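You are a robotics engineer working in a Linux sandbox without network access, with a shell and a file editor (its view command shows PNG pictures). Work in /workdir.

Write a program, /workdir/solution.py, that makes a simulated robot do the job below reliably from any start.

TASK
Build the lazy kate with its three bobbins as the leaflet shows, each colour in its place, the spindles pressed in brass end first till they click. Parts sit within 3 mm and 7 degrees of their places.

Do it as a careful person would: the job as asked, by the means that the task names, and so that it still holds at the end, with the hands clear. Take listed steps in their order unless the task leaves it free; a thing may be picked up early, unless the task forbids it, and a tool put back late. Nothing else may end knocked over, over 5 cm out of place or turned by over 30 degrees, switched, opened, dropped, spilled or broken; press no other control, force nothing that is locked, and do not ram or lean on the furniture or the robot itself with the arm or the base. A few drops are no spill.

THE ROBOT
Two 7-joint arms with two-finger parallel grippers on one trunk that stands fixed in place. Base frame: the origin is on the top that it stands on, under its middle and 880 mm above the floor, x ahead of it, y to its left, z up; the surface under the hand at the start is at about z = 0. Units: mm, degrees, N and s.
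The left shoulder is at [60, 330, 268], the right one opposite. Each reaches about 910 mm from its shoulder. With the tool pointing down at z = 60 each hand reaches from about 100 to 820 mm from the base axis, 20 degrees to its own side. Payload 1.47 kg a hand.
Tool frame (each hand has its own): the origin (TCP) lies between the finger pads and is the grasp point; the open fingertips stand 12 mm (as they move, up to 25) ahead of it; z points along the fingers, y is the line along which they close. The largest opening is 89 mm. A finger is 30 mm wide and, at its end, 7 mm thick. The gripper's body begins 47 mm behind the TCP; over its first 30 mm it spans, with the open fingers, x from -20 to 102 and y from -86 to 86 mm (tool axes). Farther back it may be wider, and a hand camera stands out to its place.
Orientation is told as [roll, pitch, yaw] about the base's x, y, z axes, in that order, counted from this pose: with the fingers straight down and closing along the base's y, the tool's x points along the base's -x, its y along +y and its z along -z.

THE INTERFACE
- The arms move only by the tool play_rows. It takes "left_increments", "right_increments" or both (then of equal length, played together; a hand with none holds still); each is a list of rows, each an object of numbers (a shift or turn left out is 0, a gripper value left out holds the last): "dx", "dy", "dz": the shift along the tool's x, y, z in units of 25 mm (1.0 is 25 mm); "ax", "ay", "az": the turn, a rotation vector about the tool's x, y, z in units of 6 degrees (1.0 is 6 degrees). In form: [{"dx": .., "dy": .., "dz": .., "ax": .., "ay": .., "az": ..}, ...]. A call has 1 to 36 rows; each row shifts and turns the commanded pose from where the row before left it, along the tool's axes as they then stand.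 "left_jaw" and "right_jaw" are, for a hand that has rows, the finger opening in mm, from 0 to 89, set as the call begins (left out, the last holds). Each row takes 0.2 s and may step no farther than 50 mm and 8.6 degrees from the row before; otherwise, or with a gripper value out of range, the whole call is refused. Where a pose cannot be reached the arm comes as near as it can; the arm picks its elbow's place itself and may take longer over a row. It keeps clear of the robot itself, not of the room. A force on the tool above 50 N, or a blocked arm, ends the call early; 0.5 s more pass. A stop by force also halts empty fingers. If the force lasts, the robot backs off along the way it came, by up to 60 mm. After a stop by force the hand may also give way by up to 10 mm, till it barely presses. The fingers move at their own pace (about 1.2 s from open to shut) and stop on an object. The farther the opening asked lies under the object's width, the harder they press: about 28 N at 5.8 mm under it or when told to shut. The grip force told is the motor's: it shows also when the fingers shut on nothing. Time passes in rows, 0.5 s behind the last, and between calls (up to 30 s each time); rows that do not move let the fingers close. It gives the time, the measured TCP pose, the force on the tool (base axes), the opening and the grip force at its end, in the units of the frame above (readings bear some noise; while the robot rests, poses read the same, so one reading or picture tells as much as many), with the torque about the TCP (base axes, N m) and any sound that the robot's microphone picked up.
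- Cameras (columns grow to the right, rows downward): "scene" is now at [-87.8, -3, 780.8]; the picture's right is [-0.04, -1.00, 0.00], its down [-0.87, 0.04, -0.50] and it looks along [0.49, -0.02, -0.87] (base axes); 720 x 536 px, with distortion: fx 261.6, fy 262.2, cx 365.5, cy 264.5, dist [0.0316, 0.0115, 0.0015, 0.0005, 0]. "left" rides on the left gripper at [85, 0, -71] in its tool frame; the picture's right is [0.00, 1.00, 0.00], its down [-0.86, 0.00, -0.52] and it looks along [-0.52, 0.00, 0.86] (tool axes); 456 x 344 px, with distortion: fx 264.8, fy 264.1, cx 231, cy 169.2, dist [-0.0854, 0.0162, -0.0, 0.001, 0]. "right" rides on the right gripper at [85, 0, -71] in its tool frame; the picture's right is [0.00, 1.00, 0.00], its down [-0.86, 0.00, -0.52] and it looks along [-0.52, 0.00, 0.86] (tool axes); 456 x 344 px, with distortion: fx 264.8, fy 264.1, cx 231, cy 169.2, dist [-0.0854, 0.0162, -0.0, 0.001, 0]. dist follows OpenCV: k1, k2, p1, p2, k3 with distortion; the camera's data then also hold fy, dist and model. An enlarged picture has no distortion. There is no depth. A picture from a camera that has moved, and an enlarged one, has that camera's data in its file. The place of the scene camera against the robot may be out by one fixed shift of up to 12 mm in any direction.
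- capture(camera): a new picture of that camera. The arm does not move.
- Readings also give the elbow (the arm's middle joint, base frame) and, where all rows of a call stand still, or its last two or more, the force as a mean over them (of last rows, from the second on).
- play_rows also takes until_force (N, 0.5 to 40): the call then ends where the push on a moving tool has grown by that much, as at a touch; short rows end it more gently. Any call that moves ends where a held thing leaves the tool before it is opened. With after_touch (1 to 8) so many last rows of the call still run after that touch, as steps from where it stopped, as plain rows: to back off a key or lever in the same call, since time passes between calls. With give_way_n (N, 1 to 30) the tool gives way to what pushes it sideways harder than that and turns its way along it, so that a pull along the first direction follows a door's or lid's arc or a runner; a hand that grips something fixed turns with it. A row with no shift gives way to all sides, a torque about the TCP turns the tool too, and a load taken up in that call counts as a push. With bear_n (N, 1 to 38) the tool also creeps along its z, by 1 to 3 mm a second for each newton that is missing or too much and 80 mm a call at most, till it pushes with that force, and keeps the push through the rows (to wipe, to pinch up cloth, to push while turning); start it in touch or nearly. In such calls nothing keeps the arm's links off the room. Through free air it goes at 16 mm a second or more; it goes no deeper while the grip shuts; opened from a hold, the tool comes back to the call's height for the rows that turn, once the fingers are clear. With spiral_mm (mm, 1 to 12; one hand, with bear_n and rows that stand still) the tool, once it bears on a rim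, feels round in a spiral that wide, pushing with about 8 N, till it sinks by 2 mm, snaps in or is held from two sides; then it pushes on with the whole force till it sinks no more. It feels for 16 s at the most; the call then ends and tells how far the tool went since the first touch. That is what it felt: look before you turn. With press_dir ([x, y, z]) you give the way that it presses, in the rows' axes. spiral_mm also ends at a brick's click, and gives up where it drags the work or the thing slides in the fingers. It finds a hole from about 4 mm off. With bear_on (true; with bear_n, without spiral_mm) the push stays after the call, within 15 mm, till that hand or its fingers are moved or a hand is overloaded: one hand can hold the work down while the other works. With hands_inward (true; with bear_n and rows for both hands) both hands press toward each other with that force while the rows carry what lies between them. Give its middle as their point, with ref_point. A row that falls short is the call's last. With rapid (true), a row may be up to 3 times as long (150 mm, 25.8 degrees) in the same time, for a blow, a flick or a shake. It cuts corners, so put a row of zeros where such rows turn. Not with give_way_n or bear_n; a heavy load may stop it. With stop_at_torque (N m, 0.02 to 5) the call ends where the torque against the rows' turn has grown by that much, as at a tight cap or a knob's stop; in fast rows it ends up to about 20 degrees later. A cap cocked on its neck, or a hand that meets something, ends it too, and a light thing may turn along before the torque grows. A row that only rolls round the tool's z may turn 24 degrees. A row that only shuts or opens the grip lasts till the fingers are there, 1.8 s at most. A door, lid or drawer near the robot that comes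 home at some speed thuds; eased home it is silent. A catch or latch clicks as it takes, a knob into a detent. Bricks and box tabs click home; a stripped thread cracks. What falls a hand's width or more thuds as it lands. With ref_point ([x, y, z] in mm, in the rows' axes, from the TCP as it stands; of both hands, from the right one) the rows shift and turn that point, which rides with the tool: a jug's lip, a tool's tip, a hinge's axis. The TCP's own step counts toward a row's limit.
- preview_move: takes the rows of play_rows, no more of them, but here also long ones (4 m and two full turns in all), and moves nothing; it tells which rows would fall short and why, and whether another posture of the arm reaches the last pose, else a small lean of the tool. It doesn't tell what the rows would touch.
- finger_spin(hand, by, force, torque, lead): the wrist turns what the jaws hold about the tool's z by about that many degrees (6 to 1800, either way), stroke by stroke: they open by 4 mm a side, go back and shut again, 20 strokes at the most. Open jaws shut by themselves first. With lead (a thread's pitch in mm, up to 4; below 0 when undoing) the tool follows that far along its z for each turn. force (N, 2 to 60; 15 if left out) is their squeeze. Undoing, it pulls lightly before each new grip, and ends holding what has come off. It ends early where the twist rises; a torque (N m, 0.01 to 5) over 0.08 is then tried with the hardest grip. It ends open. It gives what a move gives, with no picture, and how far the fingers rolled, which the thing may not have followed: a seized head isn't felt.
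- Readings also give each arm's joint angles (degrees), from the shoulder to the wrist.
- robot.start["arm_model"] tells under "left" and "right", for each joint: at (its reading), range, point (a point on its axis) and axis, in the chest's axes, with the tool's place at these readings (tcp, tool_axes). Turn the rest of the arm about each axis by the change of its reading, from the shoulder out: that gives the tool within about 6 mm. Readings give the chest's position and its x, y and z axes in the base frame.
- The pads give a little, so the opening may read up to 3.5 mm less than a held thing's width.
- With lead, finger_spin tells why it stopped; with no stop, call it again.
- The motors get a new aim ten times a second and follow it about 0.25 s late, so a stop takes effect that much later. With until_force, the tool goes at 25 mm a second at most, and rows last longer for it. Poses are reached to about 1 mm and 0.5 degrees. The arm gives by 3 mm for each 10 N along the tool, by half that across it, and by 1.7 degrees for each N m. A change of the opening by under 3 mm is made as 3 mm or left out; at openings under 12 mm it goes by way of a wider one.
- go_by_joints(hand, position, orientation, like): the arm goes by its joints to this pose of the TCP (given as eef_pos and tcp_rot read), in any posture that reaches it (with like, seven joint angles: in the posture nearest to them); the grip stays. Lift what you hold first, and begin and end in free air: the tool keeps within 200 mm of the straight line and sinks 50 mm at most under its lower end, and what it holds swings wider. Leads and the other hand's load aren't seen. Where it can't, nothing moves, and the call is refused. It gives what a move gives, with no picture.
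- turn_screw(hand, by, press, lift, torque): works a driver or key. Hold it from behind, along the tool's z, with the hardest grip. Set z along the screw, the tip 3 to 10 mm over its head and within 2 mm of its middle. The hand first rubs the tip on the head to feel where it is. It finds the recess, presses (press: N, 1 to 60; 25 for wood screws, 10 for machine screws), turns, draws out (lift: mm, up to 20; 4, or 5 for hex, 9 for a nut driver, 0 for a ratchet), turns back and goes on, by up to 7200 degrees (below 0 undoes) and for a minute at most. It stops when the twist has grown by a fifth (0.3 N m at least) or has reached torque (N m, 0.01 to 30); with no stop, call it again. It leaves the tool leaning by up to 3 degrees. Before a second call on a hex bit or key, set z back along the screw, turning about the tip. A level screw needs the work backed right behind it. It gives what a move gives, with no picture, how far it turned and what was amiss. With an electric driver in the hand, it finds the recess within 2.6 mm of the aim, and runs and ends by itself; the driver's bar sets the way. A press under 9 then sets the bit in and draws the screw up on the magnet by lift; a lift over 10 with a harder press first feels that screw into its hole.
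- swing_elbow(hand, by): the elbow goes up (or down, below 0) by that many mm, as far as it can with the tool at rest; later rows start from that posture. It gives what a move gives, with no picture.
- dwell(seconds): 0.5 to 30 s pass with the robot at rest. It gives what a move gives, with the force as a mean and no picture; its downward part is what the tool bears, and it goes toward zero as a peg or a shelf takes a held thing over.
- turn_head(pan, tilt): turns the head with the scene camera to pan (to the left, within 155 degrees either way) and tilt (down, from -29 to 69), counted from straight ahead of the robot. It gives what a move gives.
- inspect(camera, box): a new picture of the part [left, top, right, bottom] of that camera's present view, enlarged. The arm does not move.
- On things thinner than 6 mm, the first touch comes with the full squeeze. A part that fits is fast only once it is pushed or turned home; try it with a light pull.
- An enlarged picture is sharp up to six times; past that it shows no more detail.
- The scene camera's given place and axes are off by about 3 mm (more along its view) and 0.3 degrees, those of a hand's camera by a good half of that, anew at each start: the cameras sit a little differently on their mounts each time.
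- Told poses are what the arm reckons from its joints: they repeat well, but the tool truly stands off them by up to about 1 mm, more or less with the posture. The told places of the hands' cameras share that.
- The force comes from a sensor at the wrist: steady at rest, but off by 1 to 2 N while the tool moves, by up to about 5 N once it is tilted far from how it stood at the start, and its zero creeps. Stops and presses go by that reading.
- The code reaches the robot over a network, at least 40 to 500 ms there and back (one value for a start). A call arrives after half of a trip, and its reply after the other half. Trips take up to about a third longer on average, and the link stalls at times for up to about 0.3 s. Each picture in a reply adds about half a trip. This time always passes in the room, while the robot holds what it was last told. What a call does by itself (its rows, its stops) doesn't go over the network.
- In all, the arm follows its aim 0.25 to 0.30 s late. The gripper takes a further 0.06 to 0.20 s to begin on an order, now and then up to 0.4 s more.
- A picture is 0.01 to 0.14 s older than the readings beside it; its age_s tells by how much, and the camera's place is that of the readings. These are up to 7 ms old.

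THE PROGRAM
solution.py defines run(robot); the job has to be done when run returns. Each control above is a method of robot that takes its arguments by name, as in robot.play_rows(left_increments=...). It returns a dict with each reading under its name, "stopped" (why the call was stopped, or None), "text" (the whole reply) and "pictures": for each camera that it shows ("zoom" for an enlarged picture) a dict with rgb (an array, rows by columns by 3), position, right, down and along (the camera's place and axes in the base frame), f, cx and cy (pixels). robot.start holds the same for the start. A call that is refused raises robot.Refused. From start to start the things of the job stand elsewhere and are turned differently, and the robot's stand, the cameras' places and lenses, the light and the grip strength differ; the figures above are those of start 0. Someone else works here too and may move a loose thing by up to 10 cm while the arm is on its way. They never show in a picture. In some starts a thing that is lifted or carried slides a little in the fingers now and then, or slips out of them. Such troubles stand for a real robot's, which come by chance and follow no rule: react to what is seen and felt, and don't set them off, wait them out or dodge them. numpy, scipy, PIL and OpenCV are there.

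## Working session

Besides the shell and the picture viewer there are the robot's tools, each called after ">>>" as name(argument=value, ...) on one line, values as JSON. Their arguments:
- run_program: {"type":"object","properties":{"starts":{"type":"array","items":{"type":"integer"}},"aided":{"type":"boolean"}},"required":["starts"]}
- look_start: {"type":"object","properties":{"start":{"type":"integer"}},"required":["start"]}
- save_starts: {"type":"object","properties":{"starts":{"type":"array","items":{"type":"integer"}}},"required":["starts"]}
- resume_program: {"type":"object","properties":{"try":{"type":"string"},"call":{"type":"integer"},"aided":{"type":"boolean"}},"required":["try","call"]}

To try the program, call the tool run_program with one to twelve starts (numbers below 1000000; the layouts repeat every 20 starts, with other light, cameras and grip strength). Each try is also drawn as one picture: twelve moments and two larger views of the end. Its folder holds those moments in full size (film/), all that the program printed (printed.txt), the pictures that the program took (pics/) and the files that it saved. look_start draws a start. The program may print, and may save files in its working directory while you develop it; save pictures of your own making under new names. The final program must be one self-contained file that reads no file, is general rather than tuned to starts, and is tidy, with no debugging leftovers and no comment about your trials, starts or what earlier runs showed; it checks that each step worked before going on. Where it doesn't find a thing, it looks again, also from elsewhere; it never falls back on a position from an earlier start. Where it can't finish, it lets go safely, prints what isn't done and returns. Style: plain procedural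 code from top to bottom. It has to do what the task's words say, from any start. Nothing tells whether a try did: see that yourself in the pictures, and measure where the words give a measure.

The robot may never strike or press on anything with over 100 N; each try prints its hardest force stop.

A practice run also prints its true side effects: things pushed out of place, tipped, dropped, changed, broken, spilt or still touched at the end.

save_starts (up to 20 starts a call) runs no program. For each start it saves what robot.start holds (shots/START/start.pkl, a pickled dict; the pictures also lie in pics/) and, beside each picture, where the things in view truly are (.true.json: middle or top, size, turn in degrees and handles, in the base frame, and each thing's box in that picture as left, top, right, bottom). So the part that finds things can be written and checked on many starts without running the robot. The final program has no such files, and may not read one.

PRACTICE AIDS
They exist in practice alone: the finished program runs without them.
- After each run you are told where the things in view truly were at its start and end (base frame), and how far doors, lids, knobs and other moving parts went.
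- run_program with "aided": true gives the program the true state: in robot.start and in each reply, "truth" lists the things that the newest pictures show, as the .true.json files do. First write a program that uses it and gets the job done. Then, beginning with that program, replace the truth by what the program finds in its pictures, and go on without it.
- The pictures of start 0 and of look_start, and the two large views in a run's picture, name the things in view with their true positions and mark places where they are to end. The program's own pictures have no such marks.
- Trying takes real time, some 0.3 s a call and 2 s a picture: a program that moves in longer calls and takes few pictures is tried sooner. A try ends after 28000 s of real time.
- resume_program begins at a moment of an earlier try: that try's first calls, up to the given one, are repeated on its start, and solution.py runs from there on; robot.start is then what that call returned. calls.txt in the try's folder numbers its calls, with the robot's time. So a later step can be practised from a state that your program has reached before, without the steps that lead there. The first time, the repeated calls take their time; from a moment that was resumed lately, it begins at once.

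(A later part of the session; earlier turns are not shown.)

```bash
cd /workdir; cat dev/p4.py
```

```text
# ---------------------------------------------------------------- the robot

SIDES = dict(left=1, right=-1)
OTHER = dict(left="right", right="left")
FINGERS_DOWN = np.diag([-1.0, 1, -1])
PARKING = dict(left=([330, 400, 340], [47, -44, -37, 128, -25, 90, -161]),
               right=([330, -400, 340], [55, -45, -50, 128, -33, 90, -161]))


class Mishap(Exception):
    """A step didn't work; the text tells what was seen or felt."""


def ask(control, **arguments):
    reply = getattr(STATE["robot"], control)(**arguments)
    if "left_eef_pos" in reply:
        STATE["reading"] = reply
    STATE["heard"] += "".join(row for row in reply["text"].splitlines() if row.startswith("heard"))
    return reply


def reading(hand, name):
    return np.array(STATE["reading"][f"{hand}_{name}"], float)


def tool_rotation(roll, pitch, yaw):
    return Rotation.from_euler("xyz", [roll, pitch, yaw], degrees=True).as_matrix() @ FINGERS_DOWN


def tool_pose(hand):
    return reading(hand, "eef_pos") + STATE["bias"][hand], tool_rotation(*reading(hand, "tcp_rot"))


def picture_pose(picture):
    axes = np.array([picture["right"], picture["down"], picture["along"]]).T
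    return np.array(picture["position"], float), Rotation.from_matrix(axes).as_matrix()


def note_camera(camera):
    """Notes a camera's lens, and its place on its hand or in the room."""
    picture = ask("capture", camera=camera)["pictures"][camera]
    pose = picture_pose(picture)
    STATE["cameras"][camera] = dict(
        f=picture["f"], middle=np.array([picture["cx"], picture["cy"]]), size=np.array(picture["rgb"].shape[1::-1]),
        pose=compose(invert(tool_pose(camera)), pose) if camera in SIDES else pose)


def look(camera, points=None, margin=0):
    """A view of these points with a margin around them, or of all that the camera sees."""
    data = STATE["cameras"][camera]
    low, high = np.zeros(2), data["size"]
    if points is not None:
        seen = apply(invert(compose(tool_pose(camera), data["pose"]) if camera in SIDES else data["pose"]), points)
        depth = np.maximum(seen[:, 2:], 40)
        pixels, border = data["middle"] + data["f"] * seen[:, :2] / depth, data["f"] * margin / depth
        low, high = np.clip((pixels - border).min(0), 0, high), np.clip((pixels + border).max(0), 0, high)
        size = data["size"] * max(((high - low) / data["size"]).max(), 0.17)
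        low = np.clip((low + high - size) / 2, 0, data["size"] - size)
        high = low + size
    picture = ask("inspect", camera=camera, box=[int(round(value)) for value in (*low, *high)])["pictures"]["zoom"]
    return make_view(picture, picture_pose(picture), camera)


def lean_and_yaw(hand, rotation):
    """A tool's lean from upright, as a rotation vector, and its yaw within what the wrist can turn."""
    lean = unit(np.cross(UP, -rotation[:, 2])) * angle(UP, -rotation[:, 2])
    level = turn(lean, -1) @ rotation @ FINGERS_DOWN
    middle = 135 * SIDES[hand]
    return lean, middle + (np.degrees(np.arctan2(level[1, 0], level[0, 0])) - middle + 180) % 360 - 180


def way(hand, start, goal, step):
    """Poses that lead from start to goal, easing in and out, with the longest step as given; gently up and down."""
    (lean, yaw), (end_lean, end_yaw) = lean_and_yaw(hand, start[1]), lean_and_yaw(hand, goal[1])
    turning = np.linalg.norm(end_lean - lean) + abs(end_yaw - yaw)
    length = np.linalg.norm(goal[0] - start[0])
    if np.linalg.norm((goal[0] - start[0])[:2]) < 0.3 * length:
        step *= 0.55
    count = int(max(1.4 * length / step, turning / 8.3)) + 1
    return [(start[0] + (goal[0] - start[0]) * (t - 0.4 * np.sin(2 * np.pi * t) / (2 * np.pi)),
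             turn(lean + (end_lean - lean) * t, 1) @ tool_rotation(0, 0, yaw + (end_yaw - yaw) * t))
            for t in np.arange(1, count + 1) / count]


def rows_along(start, poses):
    steps = [compose(invert(a), b) for a, b in zip([start] + poses, poses)]
    values = [np.r_[shift / 25, Rotation.from_matrix(twist).as_rotvec(degrees=True) / 6] for shift, twist in steps]
    return [dict(zip(("dx", "dy", "dz", "ax", "ay", "az"), row.tolist())) for row in values]


def follow(hand, poses, opening=None, **options):
    """Plays the poses; tells whether the hand went through them without being stopped."""
    if opening is not None:
        options[f"{hand}_jaw"] = float(opening)
    for first in range(0, len(poses), 36):
        part = poses[first:first + 36]
        stopped = ask("play_rows", **{f"{hand}_increments": rows_along(STATE["aim"][hand], part)}, **options)["stopped"]
        STATE["aim"][hand] = tool_pose(hand) if stopped else part[-1]
        held = STATE["held"][hand]
        if held and ("left the tool" in (stopped or "") or reading(hand, "width") < held["width"] - 6):
            STATE["held"][hand], STATE["aim"][hand] = None, tool_pose(hand)
            raise Mishap(f"the {held['kind']} slipped out of the fingers")
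        if stopped:
            return False
    return True


def move(hand, *poses, opening=None, step=45, tolerance=3.5):
    """Moves through free air by way of these poses, and makes up for what is left of the way."""
    STATE["parked"][hand] = False
    for _ in range(4):
        corners = [STATE["aim"][hand], *poses]
        if not follow(hand, [pose for a, b in zip(corners, poses) for pose in way(hand, a, b, step)], opening):
            raise Mishap(f"the {hand} hand was stopped on its way")
        shift, twist = compose(invert(poses[-1]), tool_pose(hand))
        if max(np.linalg.norm(shift), 100 * Rotation.from_matrix(twist).magnitude()) < tolerance:
            return
        STATE["aim"][hand], poses = tool_pose(hand), poses[-1:]
    raise Mishap(f"the {hand} hand didn't reach its place")


def line_up(hand, goal, points, tolerance):
    """Moves to the goal, and edges on till these points of the tool stand right over their places."""
    move(hand, goal, step=25)
    for _ in range(4):
        misses = (apply(goal, points) - apply(tool_pose(hand), points)) * (1, 1, 0)
        if np.linalg.norm(misses, axis=1).max() < tolerance:
            return
        position, rotation = STATE["aim"][hand]
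        yaw = Rotation.from_matrix(goal[1] @ tool_pose(hand)[1].T).as_rotvec(degrees=True)[2] * (len(points) > 1)
        follow(hand, [(position + 0.6 * misses.mean(0), turn(UP, 0.6 * yaw) @ rotation)])


def feel_to(hand, goal, force):
    """Goes slowly and straight to the goal, or till it touches something; tells how much of the way is left."""
    start = STATE["aim"][hand]
    count = int(np.linalg.norm(goal[0] - start[0]) / 5) + 1
    follow(hand, [(position, goal[1]) for position in np.linspace(start[0], goal[0], count + 1)[1:]], until_force=force)
    return (goal[0] - tool_pose(hand)[0]) @ unit(goal[0] - start[0])


def ease_down(hand, depth):
    """Lowers what the hand holds; where it meets a chamfer, the hand pushes slowly and gives way sideways."""
    end, rest = STATE["aim"][hand][0][2] - depth, reading(hand, "contact_force")[2]
    for step, most, force in [(4, depth, 6), (1.4, 9, 24)] * 3 + [(4, depth, 6)]:
        start = STATE["aim"][hand]
        left = start[0][2] - end
        if left < 3.5:
            return
        free = follow(hand, [raised(start, -by) for by in span(0, min(left, most), step)[1:]],
                      until_force=force, give_way_n=2.5)
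        STATE["aim"][hand] = tool_pose(hand)
        if force > 6 and (not free or reading(hand, "contact_force")[2] - rest > 14):
            return


def set_fingers(hand, opening):
    follow(hand, [STATE["aim"][hand]], np.clip(opening, 0, 89))


def let_go(hand):
    STATE["held"][hand] = None
    set_fingers(hand, reading(hand, "width") + 12)


def in_reach(hand, *poses):
    corners = [STATE["aim"][hand], *poses]
    path = [pose for a, b in zip(corners, poses) for pose in way(hand, a, b, 200)[::-4][::-1]]
    return "fall short" not in ask("preview_move", **{f"{hand}_increments": rows_along(corners[0], path)})["text"]


# ---------------------------------------------------------------- keeping clear

def fingertips(opening):
    """How far the fingertips stand ahead of the TCP at this opening."""
    return np.sqrt(55 ** 2 - (opening / 2 - 8.9) ** 2) - 30


def gripper_points(opening, width):
    """Points on a gripper and its wrist, with the room that the fingers sweep from this opening to that width."""
    tip, knuckle = fingertips(opening), 53 + 0.38 * opening
    outline = np.array([(width / 2 + 4, fingertips(width)), (opening / 2 + 7, tip), (opening / 2 + 15, tip - 13),
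                        (opening / 2 + 15, tip - 42), (knuckle, tip - 64), (knuckle, -85), (52, -120)])
    profile = np.vstack([np.linspace(a, b, 6) for a, b in zip(outline, outline[1:])])
    fingers = [(x, side * y, z) for x in span(-15, 15, 5) for side in (-1, 1) for y, z in profile]
    blocks = [((-20, -52, -110), (27, 52, -47), 6), ((-55, -13, -118), (-29, 13, -76), 8),
              ((27, -20, -110), (70, 20, -75), 10), ((70, -24, -85), (102, 24, -50), 8),
              ((-42, -42, -300), (42, 42, -120), 14)]
    return np.vstack([fingers] + [block_skin(*sizes) for sizes in blocks])


def hand_points(hand):
    """The gripper and what it holds, in the tool's frame."""
    held = STATE["held"][hand]
    if not held:
        return gripper_points(reading(hand, "width"), 0)
    return np.vstack([gripper_points(held["width"], held["width"]), apply(held["grip"], SHAPES[held["kind"]]["skin"])])


def known_heights(without=None):
    return np.maximum(STATE["floor"], height_map([thing for thing in all_things() if thing is not without]))


def lifts(points, poses, *height_maps):
    """For each map, how far each pose has to be raised for these points of the tool to clear it."""
    placed = placed_points(np.array([pose[0] for pose in poses]), np.array([pose[1] for pose in poses]), points)
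    index = cells_of(placed)
    return [(heights[index] - placed[..., 2]).max(0) for heights in height_maps]


def route(hand, goal):
    """Corners of a way up, across above everything, and down to the goal."""
    start = STATE["aim"][hand]
    heights = spread_out(np.maximum(np.maximum(known_heights(), STATE["clutter"]), 85), 14)
    across = [(position * (1, 1, 0), rotation) for position, rotation in [start] + way(hand, start, goal, 12)]
    height = lifts(hand_points(hand), across, heights)[0].max() + 15
    return [raised(pose, height - pose[0][2]) for pose in (start, goal) if pose[0][2] < height] + [goal]


def travel(hand, goal, opening=None):
    """Goes along that way; the last of it feelingly, if something unknown may stand there."""
    corners = route(hand, goal)
    doubt = lifts(hand_points(hand), [goal], spread_out(STATE["clutter"], 6))[0][0]
    if doubt <= 0 or len(corners) < 2:
        return move(hand, *corners, opening=opening)
    move(hand, *corners[:-1], opening=opening)
    if feel_to(hand, goal, 5) > 6:
        raise Mishap(f"the {hand} hand touched something on its way down")


def park(hand):
    """Takes an empty hand up and aside, into a posture from which it reaches well."""
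    if STATE["parked"][hand]:
        return
    position, joints = PARKING[hand]
    if STATE["aim"][hand][0][2] < 290:
        move(hand, raised(STATE["aim"][hand], 295 - STATE["aim"][hand][0][2]), tolerance=np.inf)
    try:
        ask("go_by_joints", hand=hand, position=position, orientation=[0, 0, 0], like=joints)
        STATE["aim"][hand] = tool_pose(hand)
    except STATE["robot"].Refused:
        move(hand, (np.array(position, float), FINGERS_DOWN), tolerance=np.inf)
    STATE["parked"][hand] = True
```

```bash
cd /workdir; sed -n 1,380p dev/p5.py
```

```text
# ---------------------------------------------------------------- getting to know the room

def calibrate(hand):
    """Corrects a hand camera's mount from three looks at the base; gives the base's pose as this hand finds it."""
    base, marks, sightings = STATE["fixtures"]["base"]["pose"], SHAPES["base"]["edges"][:, :3], []
    for yaw in (0, 80, 160):
        move(hand, *route(hand, (base[0] + UP * 150, tool_rotation(0, 0, yaw * SIDES[hand]))), opening=89)
        view = look(hand)
        if yaw == 0:
            set_grey(view)
        pose, _ = fit([view], "base", base, [8, 8, 0, 0, 0, 1])
        pose, score = fit([view], "base", pose, [1.5, 1.5, 2, 0.4, 0.4, 0.3])
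        pixels = project(view, apply(pose, marks))
        if score > 0.25:
            sightings.append((view, in_picture(view, pixels), pixels))
    if len(sightings) < 2:
        raise Mishap(f"the {hand} hand's camera doesn't see the base")

    def misses(values):
        STATE["mount_error"][hand] = values[:3], turn(values[3:6], 1)
        guess = base[0] + (*values[6:8], 0), turn(UP, values[8]) @ base[1]
        return guess, np.concatenate([(project(view, apply(guess, marks)) - pixels)[shown].ravel()
                                      for view, shown, pixels in sightings])

    usual, start = np.array([2, 2, 2, 0.2, 0.2, 0.2, 20, 20, 3]), misses(np.zeros(9))[1]
    slopes = np.array([misses(change)[1] - start for change in np.diag(usual / 4)]).T * 4
    return misses(-usual * np.linalg.solve(slopes.T @ slopes + 15 * np.eye(9), slopes.T @ start))[0]


def see_fixtures():
    """Finds the fixtures with the head camera, turning the head if need be."""
    for pan, tilt in ((0, 58), (0, 50), (15, 60), (-15, 60)):
        ask("turn_head", pan=pan, tilt=tilt)
        note_camera("scene")
        view = look("scene", grid((100, 680), (-600, 600), (0, 200)))
        set_grey(view)
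        if find_fixtures(view):
            return view
    raise Mishap("the base, the rack or the leaflet isn't to be seen")


def learn_room():
    """Finds the fixtures, brings all cameras into agreement on the base, and reads the leaflet's colour order."""
    for hand in SIDES:
        note_camera(hand)
        park(hand)
    view = see_fixtures()
    found = {"scene": STATE["fixtures"]["base"]["pose"]}
    for hand in SIDES:
        found[hand] = calibrate(hand)
        park(hand)
    base = (found["left"][0] + found["right"][0]) / 2, Rotation.from_matrix([found[h][1] for h in SIDES]).mean().as_matrix()
    STATE["bias"] = {camera: base[0] - pose[0] for camera, pose in found.items()}
    STATE["aim"] = {hand: tool_pose(hand) for hand in SIDES}
    if not find_fixtures(view):
        see_fixtures()
    STATE["fixtures"]["base"]["pose"] = base
    lay_floor()
    leaflet = STATE["fixtures"]["leaflet"]
    for margin in (10, 60):
        order = colour_order(look("scene", apply(leaflet["pose"], SHAPES["leaflet"]["skin"]), margin))
        if order:
            return order
    raise Mishap("the leaflet's colours can't be read")


def still_there(views, thing):
    """Whether the pictures show a loose part where it was, or what is built hides that place."""
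    for view in views:
        pixels = project(view, apply(thing["pose"], colour_points(thing["kind"])))
        if in_picture(view, pixels).mean() > 0.7:
            if quality(view, thing) > 0.35 or refit(view, thing, 2.5)["quality"] > 0.3:
                return True
            if sample(np.float32(silhouettes(view, STATE["built"])), pixels[None]).mean() > 0.3:
                return True
    return False


def survey(first=False):
    """Brings the loose parts and the clutter up to date from the head camera, with the hands aside."""
    for hand in SIDES:
        park(hand)
    middle = STATE["fixtures"]["board"]["pose"][0][1]
    views = [look("scene", grid((130, 620), (middle + y - 215, middle + y + 215), [0])) for y in (430, 0, -430)]
    STATE["loose"] = [thing for thing in STATE["loose"] if still_there(views, thing)]
    find_racked(views)
    find_parts(views)
    map_clutter(views)
    if first and not missing_parts():
        STATE["foreign"] |= (STATE["clutter"] > 0) & (STATE["floor"] == 0)


def parts_for(job):
    return [thing for thing in STATE["loose"] if (thing["kind"], thing["colour"]) == (job["kind"], job["colour"])]


def search_with_hands(job):
    """Looks for a job's part with the hand cameras, where the head camera may not see it."""
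    STATE["mistaken"] = []
    for x, y, yaw in ((380, 0, 170), (330, 130, 90), (300, 380, 90), (480, 300, 60), (220, 520, 90)):
        for hand, side in SIDES.items():
            pose = np.array([x, y * side, 270.0]), tool_rotation(0, 0, yaw * side)
            park(OTHER[hand])
            if in_reach(hand, *route(hand, pose)):
                move(hand, *route(hand, pose), opening=89)
                find_parts([look(hand)])
            if parts_for(job):
                return


# ---------------------------------------------------------------- taking a part

RODS = ("spindle", "core", "post")
SYMMETRIC = ("pad", "core", "bar")
GRIP_HEIGHTS = dict(spindle=36, core=36, post=17.5, knob=1.5)  # along a part's axis, as it is put on
LYING_GRIP_HEIGHTS = dict(spindle=-14, core=-17, post=-36)  # these leave room for the other hand
SLANTS = dict(post=-20)  # leaning the hand keeps it clear of the knobs
HOVER = 82
ASIDE = 70  # the cost of a grip that is only good for laying a part down elsewhere


def slant_of(grip):
    """By how much a held part's top leans toward the hand's camera."""
    return np.degrees(np.arctan2(grip[0, 2], -grip[2, 2]))


def needs_other_hand(kind, slant):
    return abs(slant) > 120 or (kind in RODS and abs(slant) > 52)


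def slant_cost(kind, slant):
    """How awkward it is to put on a part that is held at this slant."""
    if abs(slant) <= 36:
        return abs(slant - SLANTS.get(kind, 0)) * (1 if kind in SLANTS else 0.25)
    if kind in RODS:
        return 20 + 0.25 * abs(slant + 90) if -125 < slant < -55 else np.inf
    if kind in ("pulley", "disc", "knob") and abs(slant) > 150:
        return 20 + 0.25 * (180 - abs(slant))
    return 0.25 * slant if 0 < slant < 82 and kind != "bar" else np.inf


def grip_at(kind, rotation, height):
    """The grip at this height of a part that is so turned in the tool's frame, its width and the depth of its bite."""
    skin, point = SHAPES[kind]["skin"], UP * height
    near = (skin[abs(skin[:, 2] - height) < 12] - point) @ rotation.T
    width = 2 * near[:, 1].max()
    thickness = SHAPES[kind]["half"] - height * np.sign(rotation[2, 2]) if abs(rotation[2, 2]) > 0.7 else near[:, 2].max()
    bite = min(thickness - 1, fingertips(width))
    return (UP * (fingertips(width) - bite) - rotation @ point, rotation), width, bite


def grip_places(kind, slant):
    """Where along a part and along the fingers' width it may be gripped, each with a cost."""
    if kind not in RODS or not needs_other_hand(kind, slant):
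        return [(GRIP_HEIGHTS.get(kind, 0), shift, 0.6 * abs(shift)) for shift in (0, -8, 8)]
    best, half = LYING_GRIP_HEIGHTS[kind], SHAPES[kind]["half"]
    heights = [height for height in best + np.arange(-48, 80, 12) if 9 - half < height < GRIP_HEIGHTS[kind] + 12]
    return [(height, 0, 0.2 * abs(height - best) + ASIDE * (height > best)) for height in heights]


def possible_grips(thing):
    """Ways to hold a part from above as it lies, each with a cost."""
    kind, (position, rotation) = thing["kind"], thing["pose"]
    ways = [(rotation, 0)] + [(rotation @ turn(EYE[0], 180), 0)] * (kind in SYMMETRIC)
    if kind == "knob" and rotation[2, 2] < 0.9:
        ways.append((EYE, ASIDE))
    for own, extra in ways:
        level = np.degrees(np.arctan2(own[2, 1], own[2, 0]))
        spins = dict(bar=(90, 270), post=around(90)).get(kind, level + np.array(around(10)))
        for closing in (own @ turn(UP, spin)[:, 1] for spin in spins):
            for pitch in range(-50, 51, 10) if abs(closing[2]) < 0.4 else ():
                along = turn(closing, pitch) @ unit(closing * closing[2] - UP)
                held = np.array([np.cross(closing, along), closing, along]) @ own
                awkward = extra + min(slant_cost(kind, slant_of(held)), ASIDE)
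                lean = 0.05 * abs(pitch) + max(abs(pitch) - 30, 0) + 20 * abs(closing[2])
                for height, shift, off in grip_places(kind, slant_of(held)) if awkward < 2 * ASIDE else ():
                    grip, width, bite = grip_at(kind, held, height)
                    yield dict(pose=compose((position, own), invert((grip[0] + (shift, 0, 0), held))),
                               part=(position, own), width=width, bite=bite, aside=max(awkward, off) >= ASIDE,
                               cost=awkward + lean + off + 30 * (kind == "post" and width < 17))


def grip_plans(thing):
    """The grips for which there is room, for either hand, the best first."""
    grips, best = list(possible_grips(thing)), {}
    known = known_heights(without=thing)
    maps = spread_out(known, 2), spread_out(known, 9), spread_out(STATE["clutter"], 4)
    for width in {round(grip["width"]) for grip in grips}:
        group = [grip for grip in grips if round(grip["width"]) == width]
        for spare in (16, 8):
            needs = lifts(gripper_points(width + spare, width), [grip["pose"] for grip in group], *maps)
            for grip, hard, near, unknown in zip(group, *needs):
                rise, key = max(hard + 1, 0), tuple(grip["pose"][1].round(2).ravel())
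                cost = grip["cost"] + 2 * rise - spare + 0.6 * min(max(near - rise, 0), 15)
                cost += 0.5 * min(max(unknown - rise, 0), 100)
                fits = rise < max(0.55 * grip["bite"], 1.5 if thing["kind"] == "spindle" else 3)
                if fits and (key not in best or cost < best[key]["cost"]):
                    best[key] = dict(grip, pose=raised(grip["pose"], rise), opening=width + spare, cost=cost)
    plans = [dict(plan, hand=hand) for plan in best.values() for hand in SIDES]
    for plan in plans:
        plan["cost"] += hand_cost(plan["hand"], plan["pose"]) + 25 * sum(is_like(plan, one) for one in thing.get("failed", []))
        plan["cost"] -= 5 * is_close(STATE["aim"][plan["hand"]], raised(plan["pose"], HOVER))
    return sorted(plans, key=lambda plan: plan["cost"])


def hand_cost(hand, pose):
    """How much a hand has to cross over, turn its wrist or be woken for a pose."""
    yaw, now = (lean_and_yaw(hand, rotation)[1] * SIDES[hand] for rotation in (pose[1], STATE["aim"][hand][1]))
    crossing = max(-SIDES[hand] * pose[0][1], 0)
    return (0.06 * crossing + 0.025 * abs(yaw - 60) + 0.02 * abs(yaw - now) + 4 * STATE["parked"][hand]
            + 1000 * (not -25 < yaw < 285))


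def is_like(plan, other):
    return plan["hand"] == other["hand"] and angle(plan["pose"][1][:, 0], other["pose"][1][:, 0]) < 28


def is_close(pose, other):
    shift, twist = compose(invert(pose), other)
    return np.linalg.norm(shift) < 18 and Rotation.from_matrix(twist).magnitude() < 0.3


def first_in_reach(plans, above, refused):
    """The best plan whose pose the hand reaches from that far above; the others that were tried join the refused."""
    limit = len(refused) + 14
    for plan in plans:
        if len(refused) < limit and not any(is_like(plan, other) for other in refused):
            hand, hover = plan["hand"], raised(plan["pose"], above)
            park(OTHER[hand])
            if in_reach(hand, *([hover] if is_close(STATE["aim"][hand], hover) else route(hand, hover)), plan["pose"]):
                return plan
            refused.append(plan)
    return None


def refit(view, thing, slack):
    if not thing.get("racked"):
        return settle(view, thing, slack)
    pose, score = fit([view], thing["kind"], thing["pose"], [slack, slack, 0, 0.7, 0.7, 0], stiffness=0.01)
    return dict(thing, pose=pose, quality=score)


def fit_in_two(views, thing):
    """A part fitted to two pictures: as it seemed to rest or, if that fits clearly better, on whatever it may lie."""
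    kind, pose = thing["kind"], thing["pose"]
    sight = unit(camera_pose(views[0])[0] - pose[0])
    axes = turn_onto(UP, sight)
    guesses = [fit(views, kind, (pose[0] + sight * by, pose[1]), [2.5, 2.5, 6, 7, 7, 3], axes)[0] for by in (0, 9, 20)]
    free = [fit(views, kind, guess, [1, 1, 2, 2, 2, 1], axes)[0] for guess in guesses + [pose]]
    poses = [fit(views, kind, pose, [1, 1, 0, 0, 0, 1])[0]]
    poses += [one for one in free if resting_height(kind, one[0][None], one[1], False)[0] < one[0][2] + 5]
    scores = [np.mean([quality(view, dict(thing, pose=one)) for view in views]) for one in poses]
    scores[0] += 0.04
    return dict(thing, pose=poses[np.argmax(scores)], quality=max(scores))


def look_from_aside(hand, thing):
    """A second view of a part, from a little to the side where the hand has more room."""
    here, heights = STATE["aim"][hand], spread_out(np.maximum(known_heights(), STATE["clutter"]), 12)
    ways = [[compose(here, (EYE[1] * by, EYE)) for by in span(0, end, 9)] for end in (50, -50)]
    needs = [max(lifts(hand_points(hand), poses, heights)[0].max() + 8, 0) for poses in ways]
    side = np.argmin([need + 0.1 * abs(poses[-1][0][1]) for need, poses in zip(needs, ways)])
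    move(hand, raised(here, needs[side]), raised(ways[side][-1], needs[side]), tolerance=np.inf)
    return look(hand, apply(thing["pose"], SHAPES[thing["kind"]]["skin"]), 25)


def look_closely(hand, thing):
    """Finds a part anew with the hand's camera: at its place, else anywhere in view."""
    kind, colour = thing["kind"], thing["colour"]
    others = [other for other in all_things() if other is not thing]
    known = [other for other in others if other["kind"] not in ("base", "rack") or kind in ("bar", "knob", "post")]
    view = look(hand, apply(thing["pose"], SHAPES[kind]["skin"]), 22)
    if thing.pop("measured", False) and quality(view, thing) > 0.25:
        return thing.update(measured=True)
    found = [(refit(view, thing, 2 if thing.get("racked") else 4), view)]
    if thing.get("racked") and found[0][0]["quality"] > 0.3:
        return thing.update(found[0][0])
    for wide, rare, enough in ((False, False, 0.45), (True, False, 0.4), (True, True, 0.2)):
        view = look(hand) if wide and not rare else view
        found += [(guess, view) for guess in candidates(view, kind, colour, known, 1, rare) if is_free(guess, others)]
        best, seen_in = max(found, key=lambda one: one[0]["quality"])
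        if best["quality"] > enough:
            break
    plain = tilt_of(kind, best["pose"][1]) < 0.5 and best["quality"] > 0.42 and kind not in INTO_BASE
    if not plain and best["quality"] > 0.2:
        best = fit_in_two([seen_in, look_from_aside(hand, best)], dict(best, measured=True))
    if best["quality"] < 0.3:
        raise doubt(thing, f"the {kind} isn't where it was")
    moved = np.linalg.norm(best["pose"][0] - thing["pose"][0]) > 25
    thing.update(best, racked=best.get("racked", False), refused=[] if moved else thing["refused"])


def forget(thing):
    STATE["loose"] = [other for other in STATE["loose"] if other is not thing]


def doubt(thing, why):
    """The mishap of not getting at a part. After a second one it counts as something else, and the part is sought anew."""
    thing["doubts"] = thing.get("doubts", 0) + 1
    if thing["doubts"] > 1:
        forget(thing)
        STATE["mistaken"].append(thing)
    return Mishap(why)


def close_on(hand, thing, pose, width):
    """Shuts the fingers on a part that lies in this pose, which centres it between them; tells whether they hold it."""
    set_fingers(hand, width - 8)
    if not -5 < reading(hand, "width") - width < 4:
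        return False
    position, rotation = compose(invert(tool_pose(hand)), pose)
    if "box" in SHAPES[thing["kind"]]:
        across = rotation[:, abs(rotation[1]).argmax()]
    else:
        across = EYE[1] - rotation[1, 2] * rotation[:, 2]
    grip = position * (1, 0, 1), turn_onto(across * np.sign(across[1]), EYE[1]) @ rotation
    STATE["held"][hand] = dict(kind=thing["kind"], colour=thing["colour"], width=width, grip=grip)
    return True


def take(thing):
    """Picks a loose part up; gives the hand that holds it."""
    thing["refused"] = []
    for looks in range(5):
        plan = first_in_reach(grip_plans(thing), HOVER, thing["refused"])
        if not plan:
            raise doubt(thing, f"no hand finds room at the {thing['kind']} and reaches it")
        hand, hover = plan["hand"], raised(plan["pose"], HOVER)
        if looks and is_close(STATE["aim"][hand], hover):
            break
        try:
            travel(hand, hover, plan["opening"])
            look_closely(hand, thing)
        except Mishap:
            thing.setdefault("failed", []).append(plan)
            raise
    else:
        raise Mishap(f"the {thing['kind']} is seen differently from each side")
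    move(hand, hover, opening=plan["opening"], tolerance=2.5)
    left = feel_to(hand, plan["pose"], 5)
    if STATE["reading"]["stopped"]:
        follow(hand, [raised(STATE["aim"][hand], 0.7)])
    held = left < 4 and close_on(hand, thing, plan["part"], plan["width"])
    if not held:
        thing.setdefault("failed", []).append(plan)
        set_fingers(hand, plan["opening"])
    else:
        forget(thing)
    move(hand, hover, step=35, tolerance=np.inf)
    if not held:
        raise Mishap(f"the fingers didn't get the {thing['kind']}")
    if plan["aside"]:
        raise Mishap(f"the {thing['kind']} has to be laid down for a better grip")
    return hand


def check_grip(hand):
    """Sees whether the held part has slid down or up in the fingers, or swung between them; gives its pose."""
    held, tool = STATE["held"][hand], tool_pose(hand)
    kind, pose, closing = held["kind"], compose(tool, held["grip"]), tool[1][:, 1]
    shape, down = SHAPES[kind], unit(closing * closing[2] - UP)
    view = look(hand, apply(pose, shape["skin"]), 16)
    axes = np.c_[np.cross(closing, down), closing, down]
    reach = max(shape["half"] - 12, 0)
    pivot = apply(pose, UP * np.clip(apply(invert(held["grip"]), 12 * UP)[2], -reach, reach))
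    squash = np.diag([1, reading(hand, "width") / held["width"] if kind == "pad" else 1, 1])
    start, swing = (pose[0], tool[1] @ squash @ held["grip"][1]), min(150 / shape["size"], 6)
    spread = [1.5, 0.5, 0, 0.5, 1, 0] if kind == "spindle" else [0.25, 0.5, 3, 0, 0, 0]
    fits = [fit([view], kind, start, spread, axes, stiffness=0.01, pivot=pivot)]
    for slide, lean in [(0, 0), (9, 0), (-9, 0)] + [(0, swing * times) for times in (3, -3, 6, -6, 10, -10)]:
        if fits[0][1] < 0.55:
            guess = raised(swung(start, pivot, turn(closing, lean)), -slide)
            other, score = fit([view], kind, guess, [0.6, 0.5, 3, 0, swing, 0], axes, stiffness=0.01, pivot=pivot)
            fits.append((other, score - 0.09))
    best, score = max(fits, key=lambda one: one[1])
    if score > 0.12:
        held["grip"] = apply(invert(tool), best[0]), tool[1].T @ best[1] @ np.linalg.inv(start[1]) @ pose[1]
    return compose(tool, held["grip"])
```

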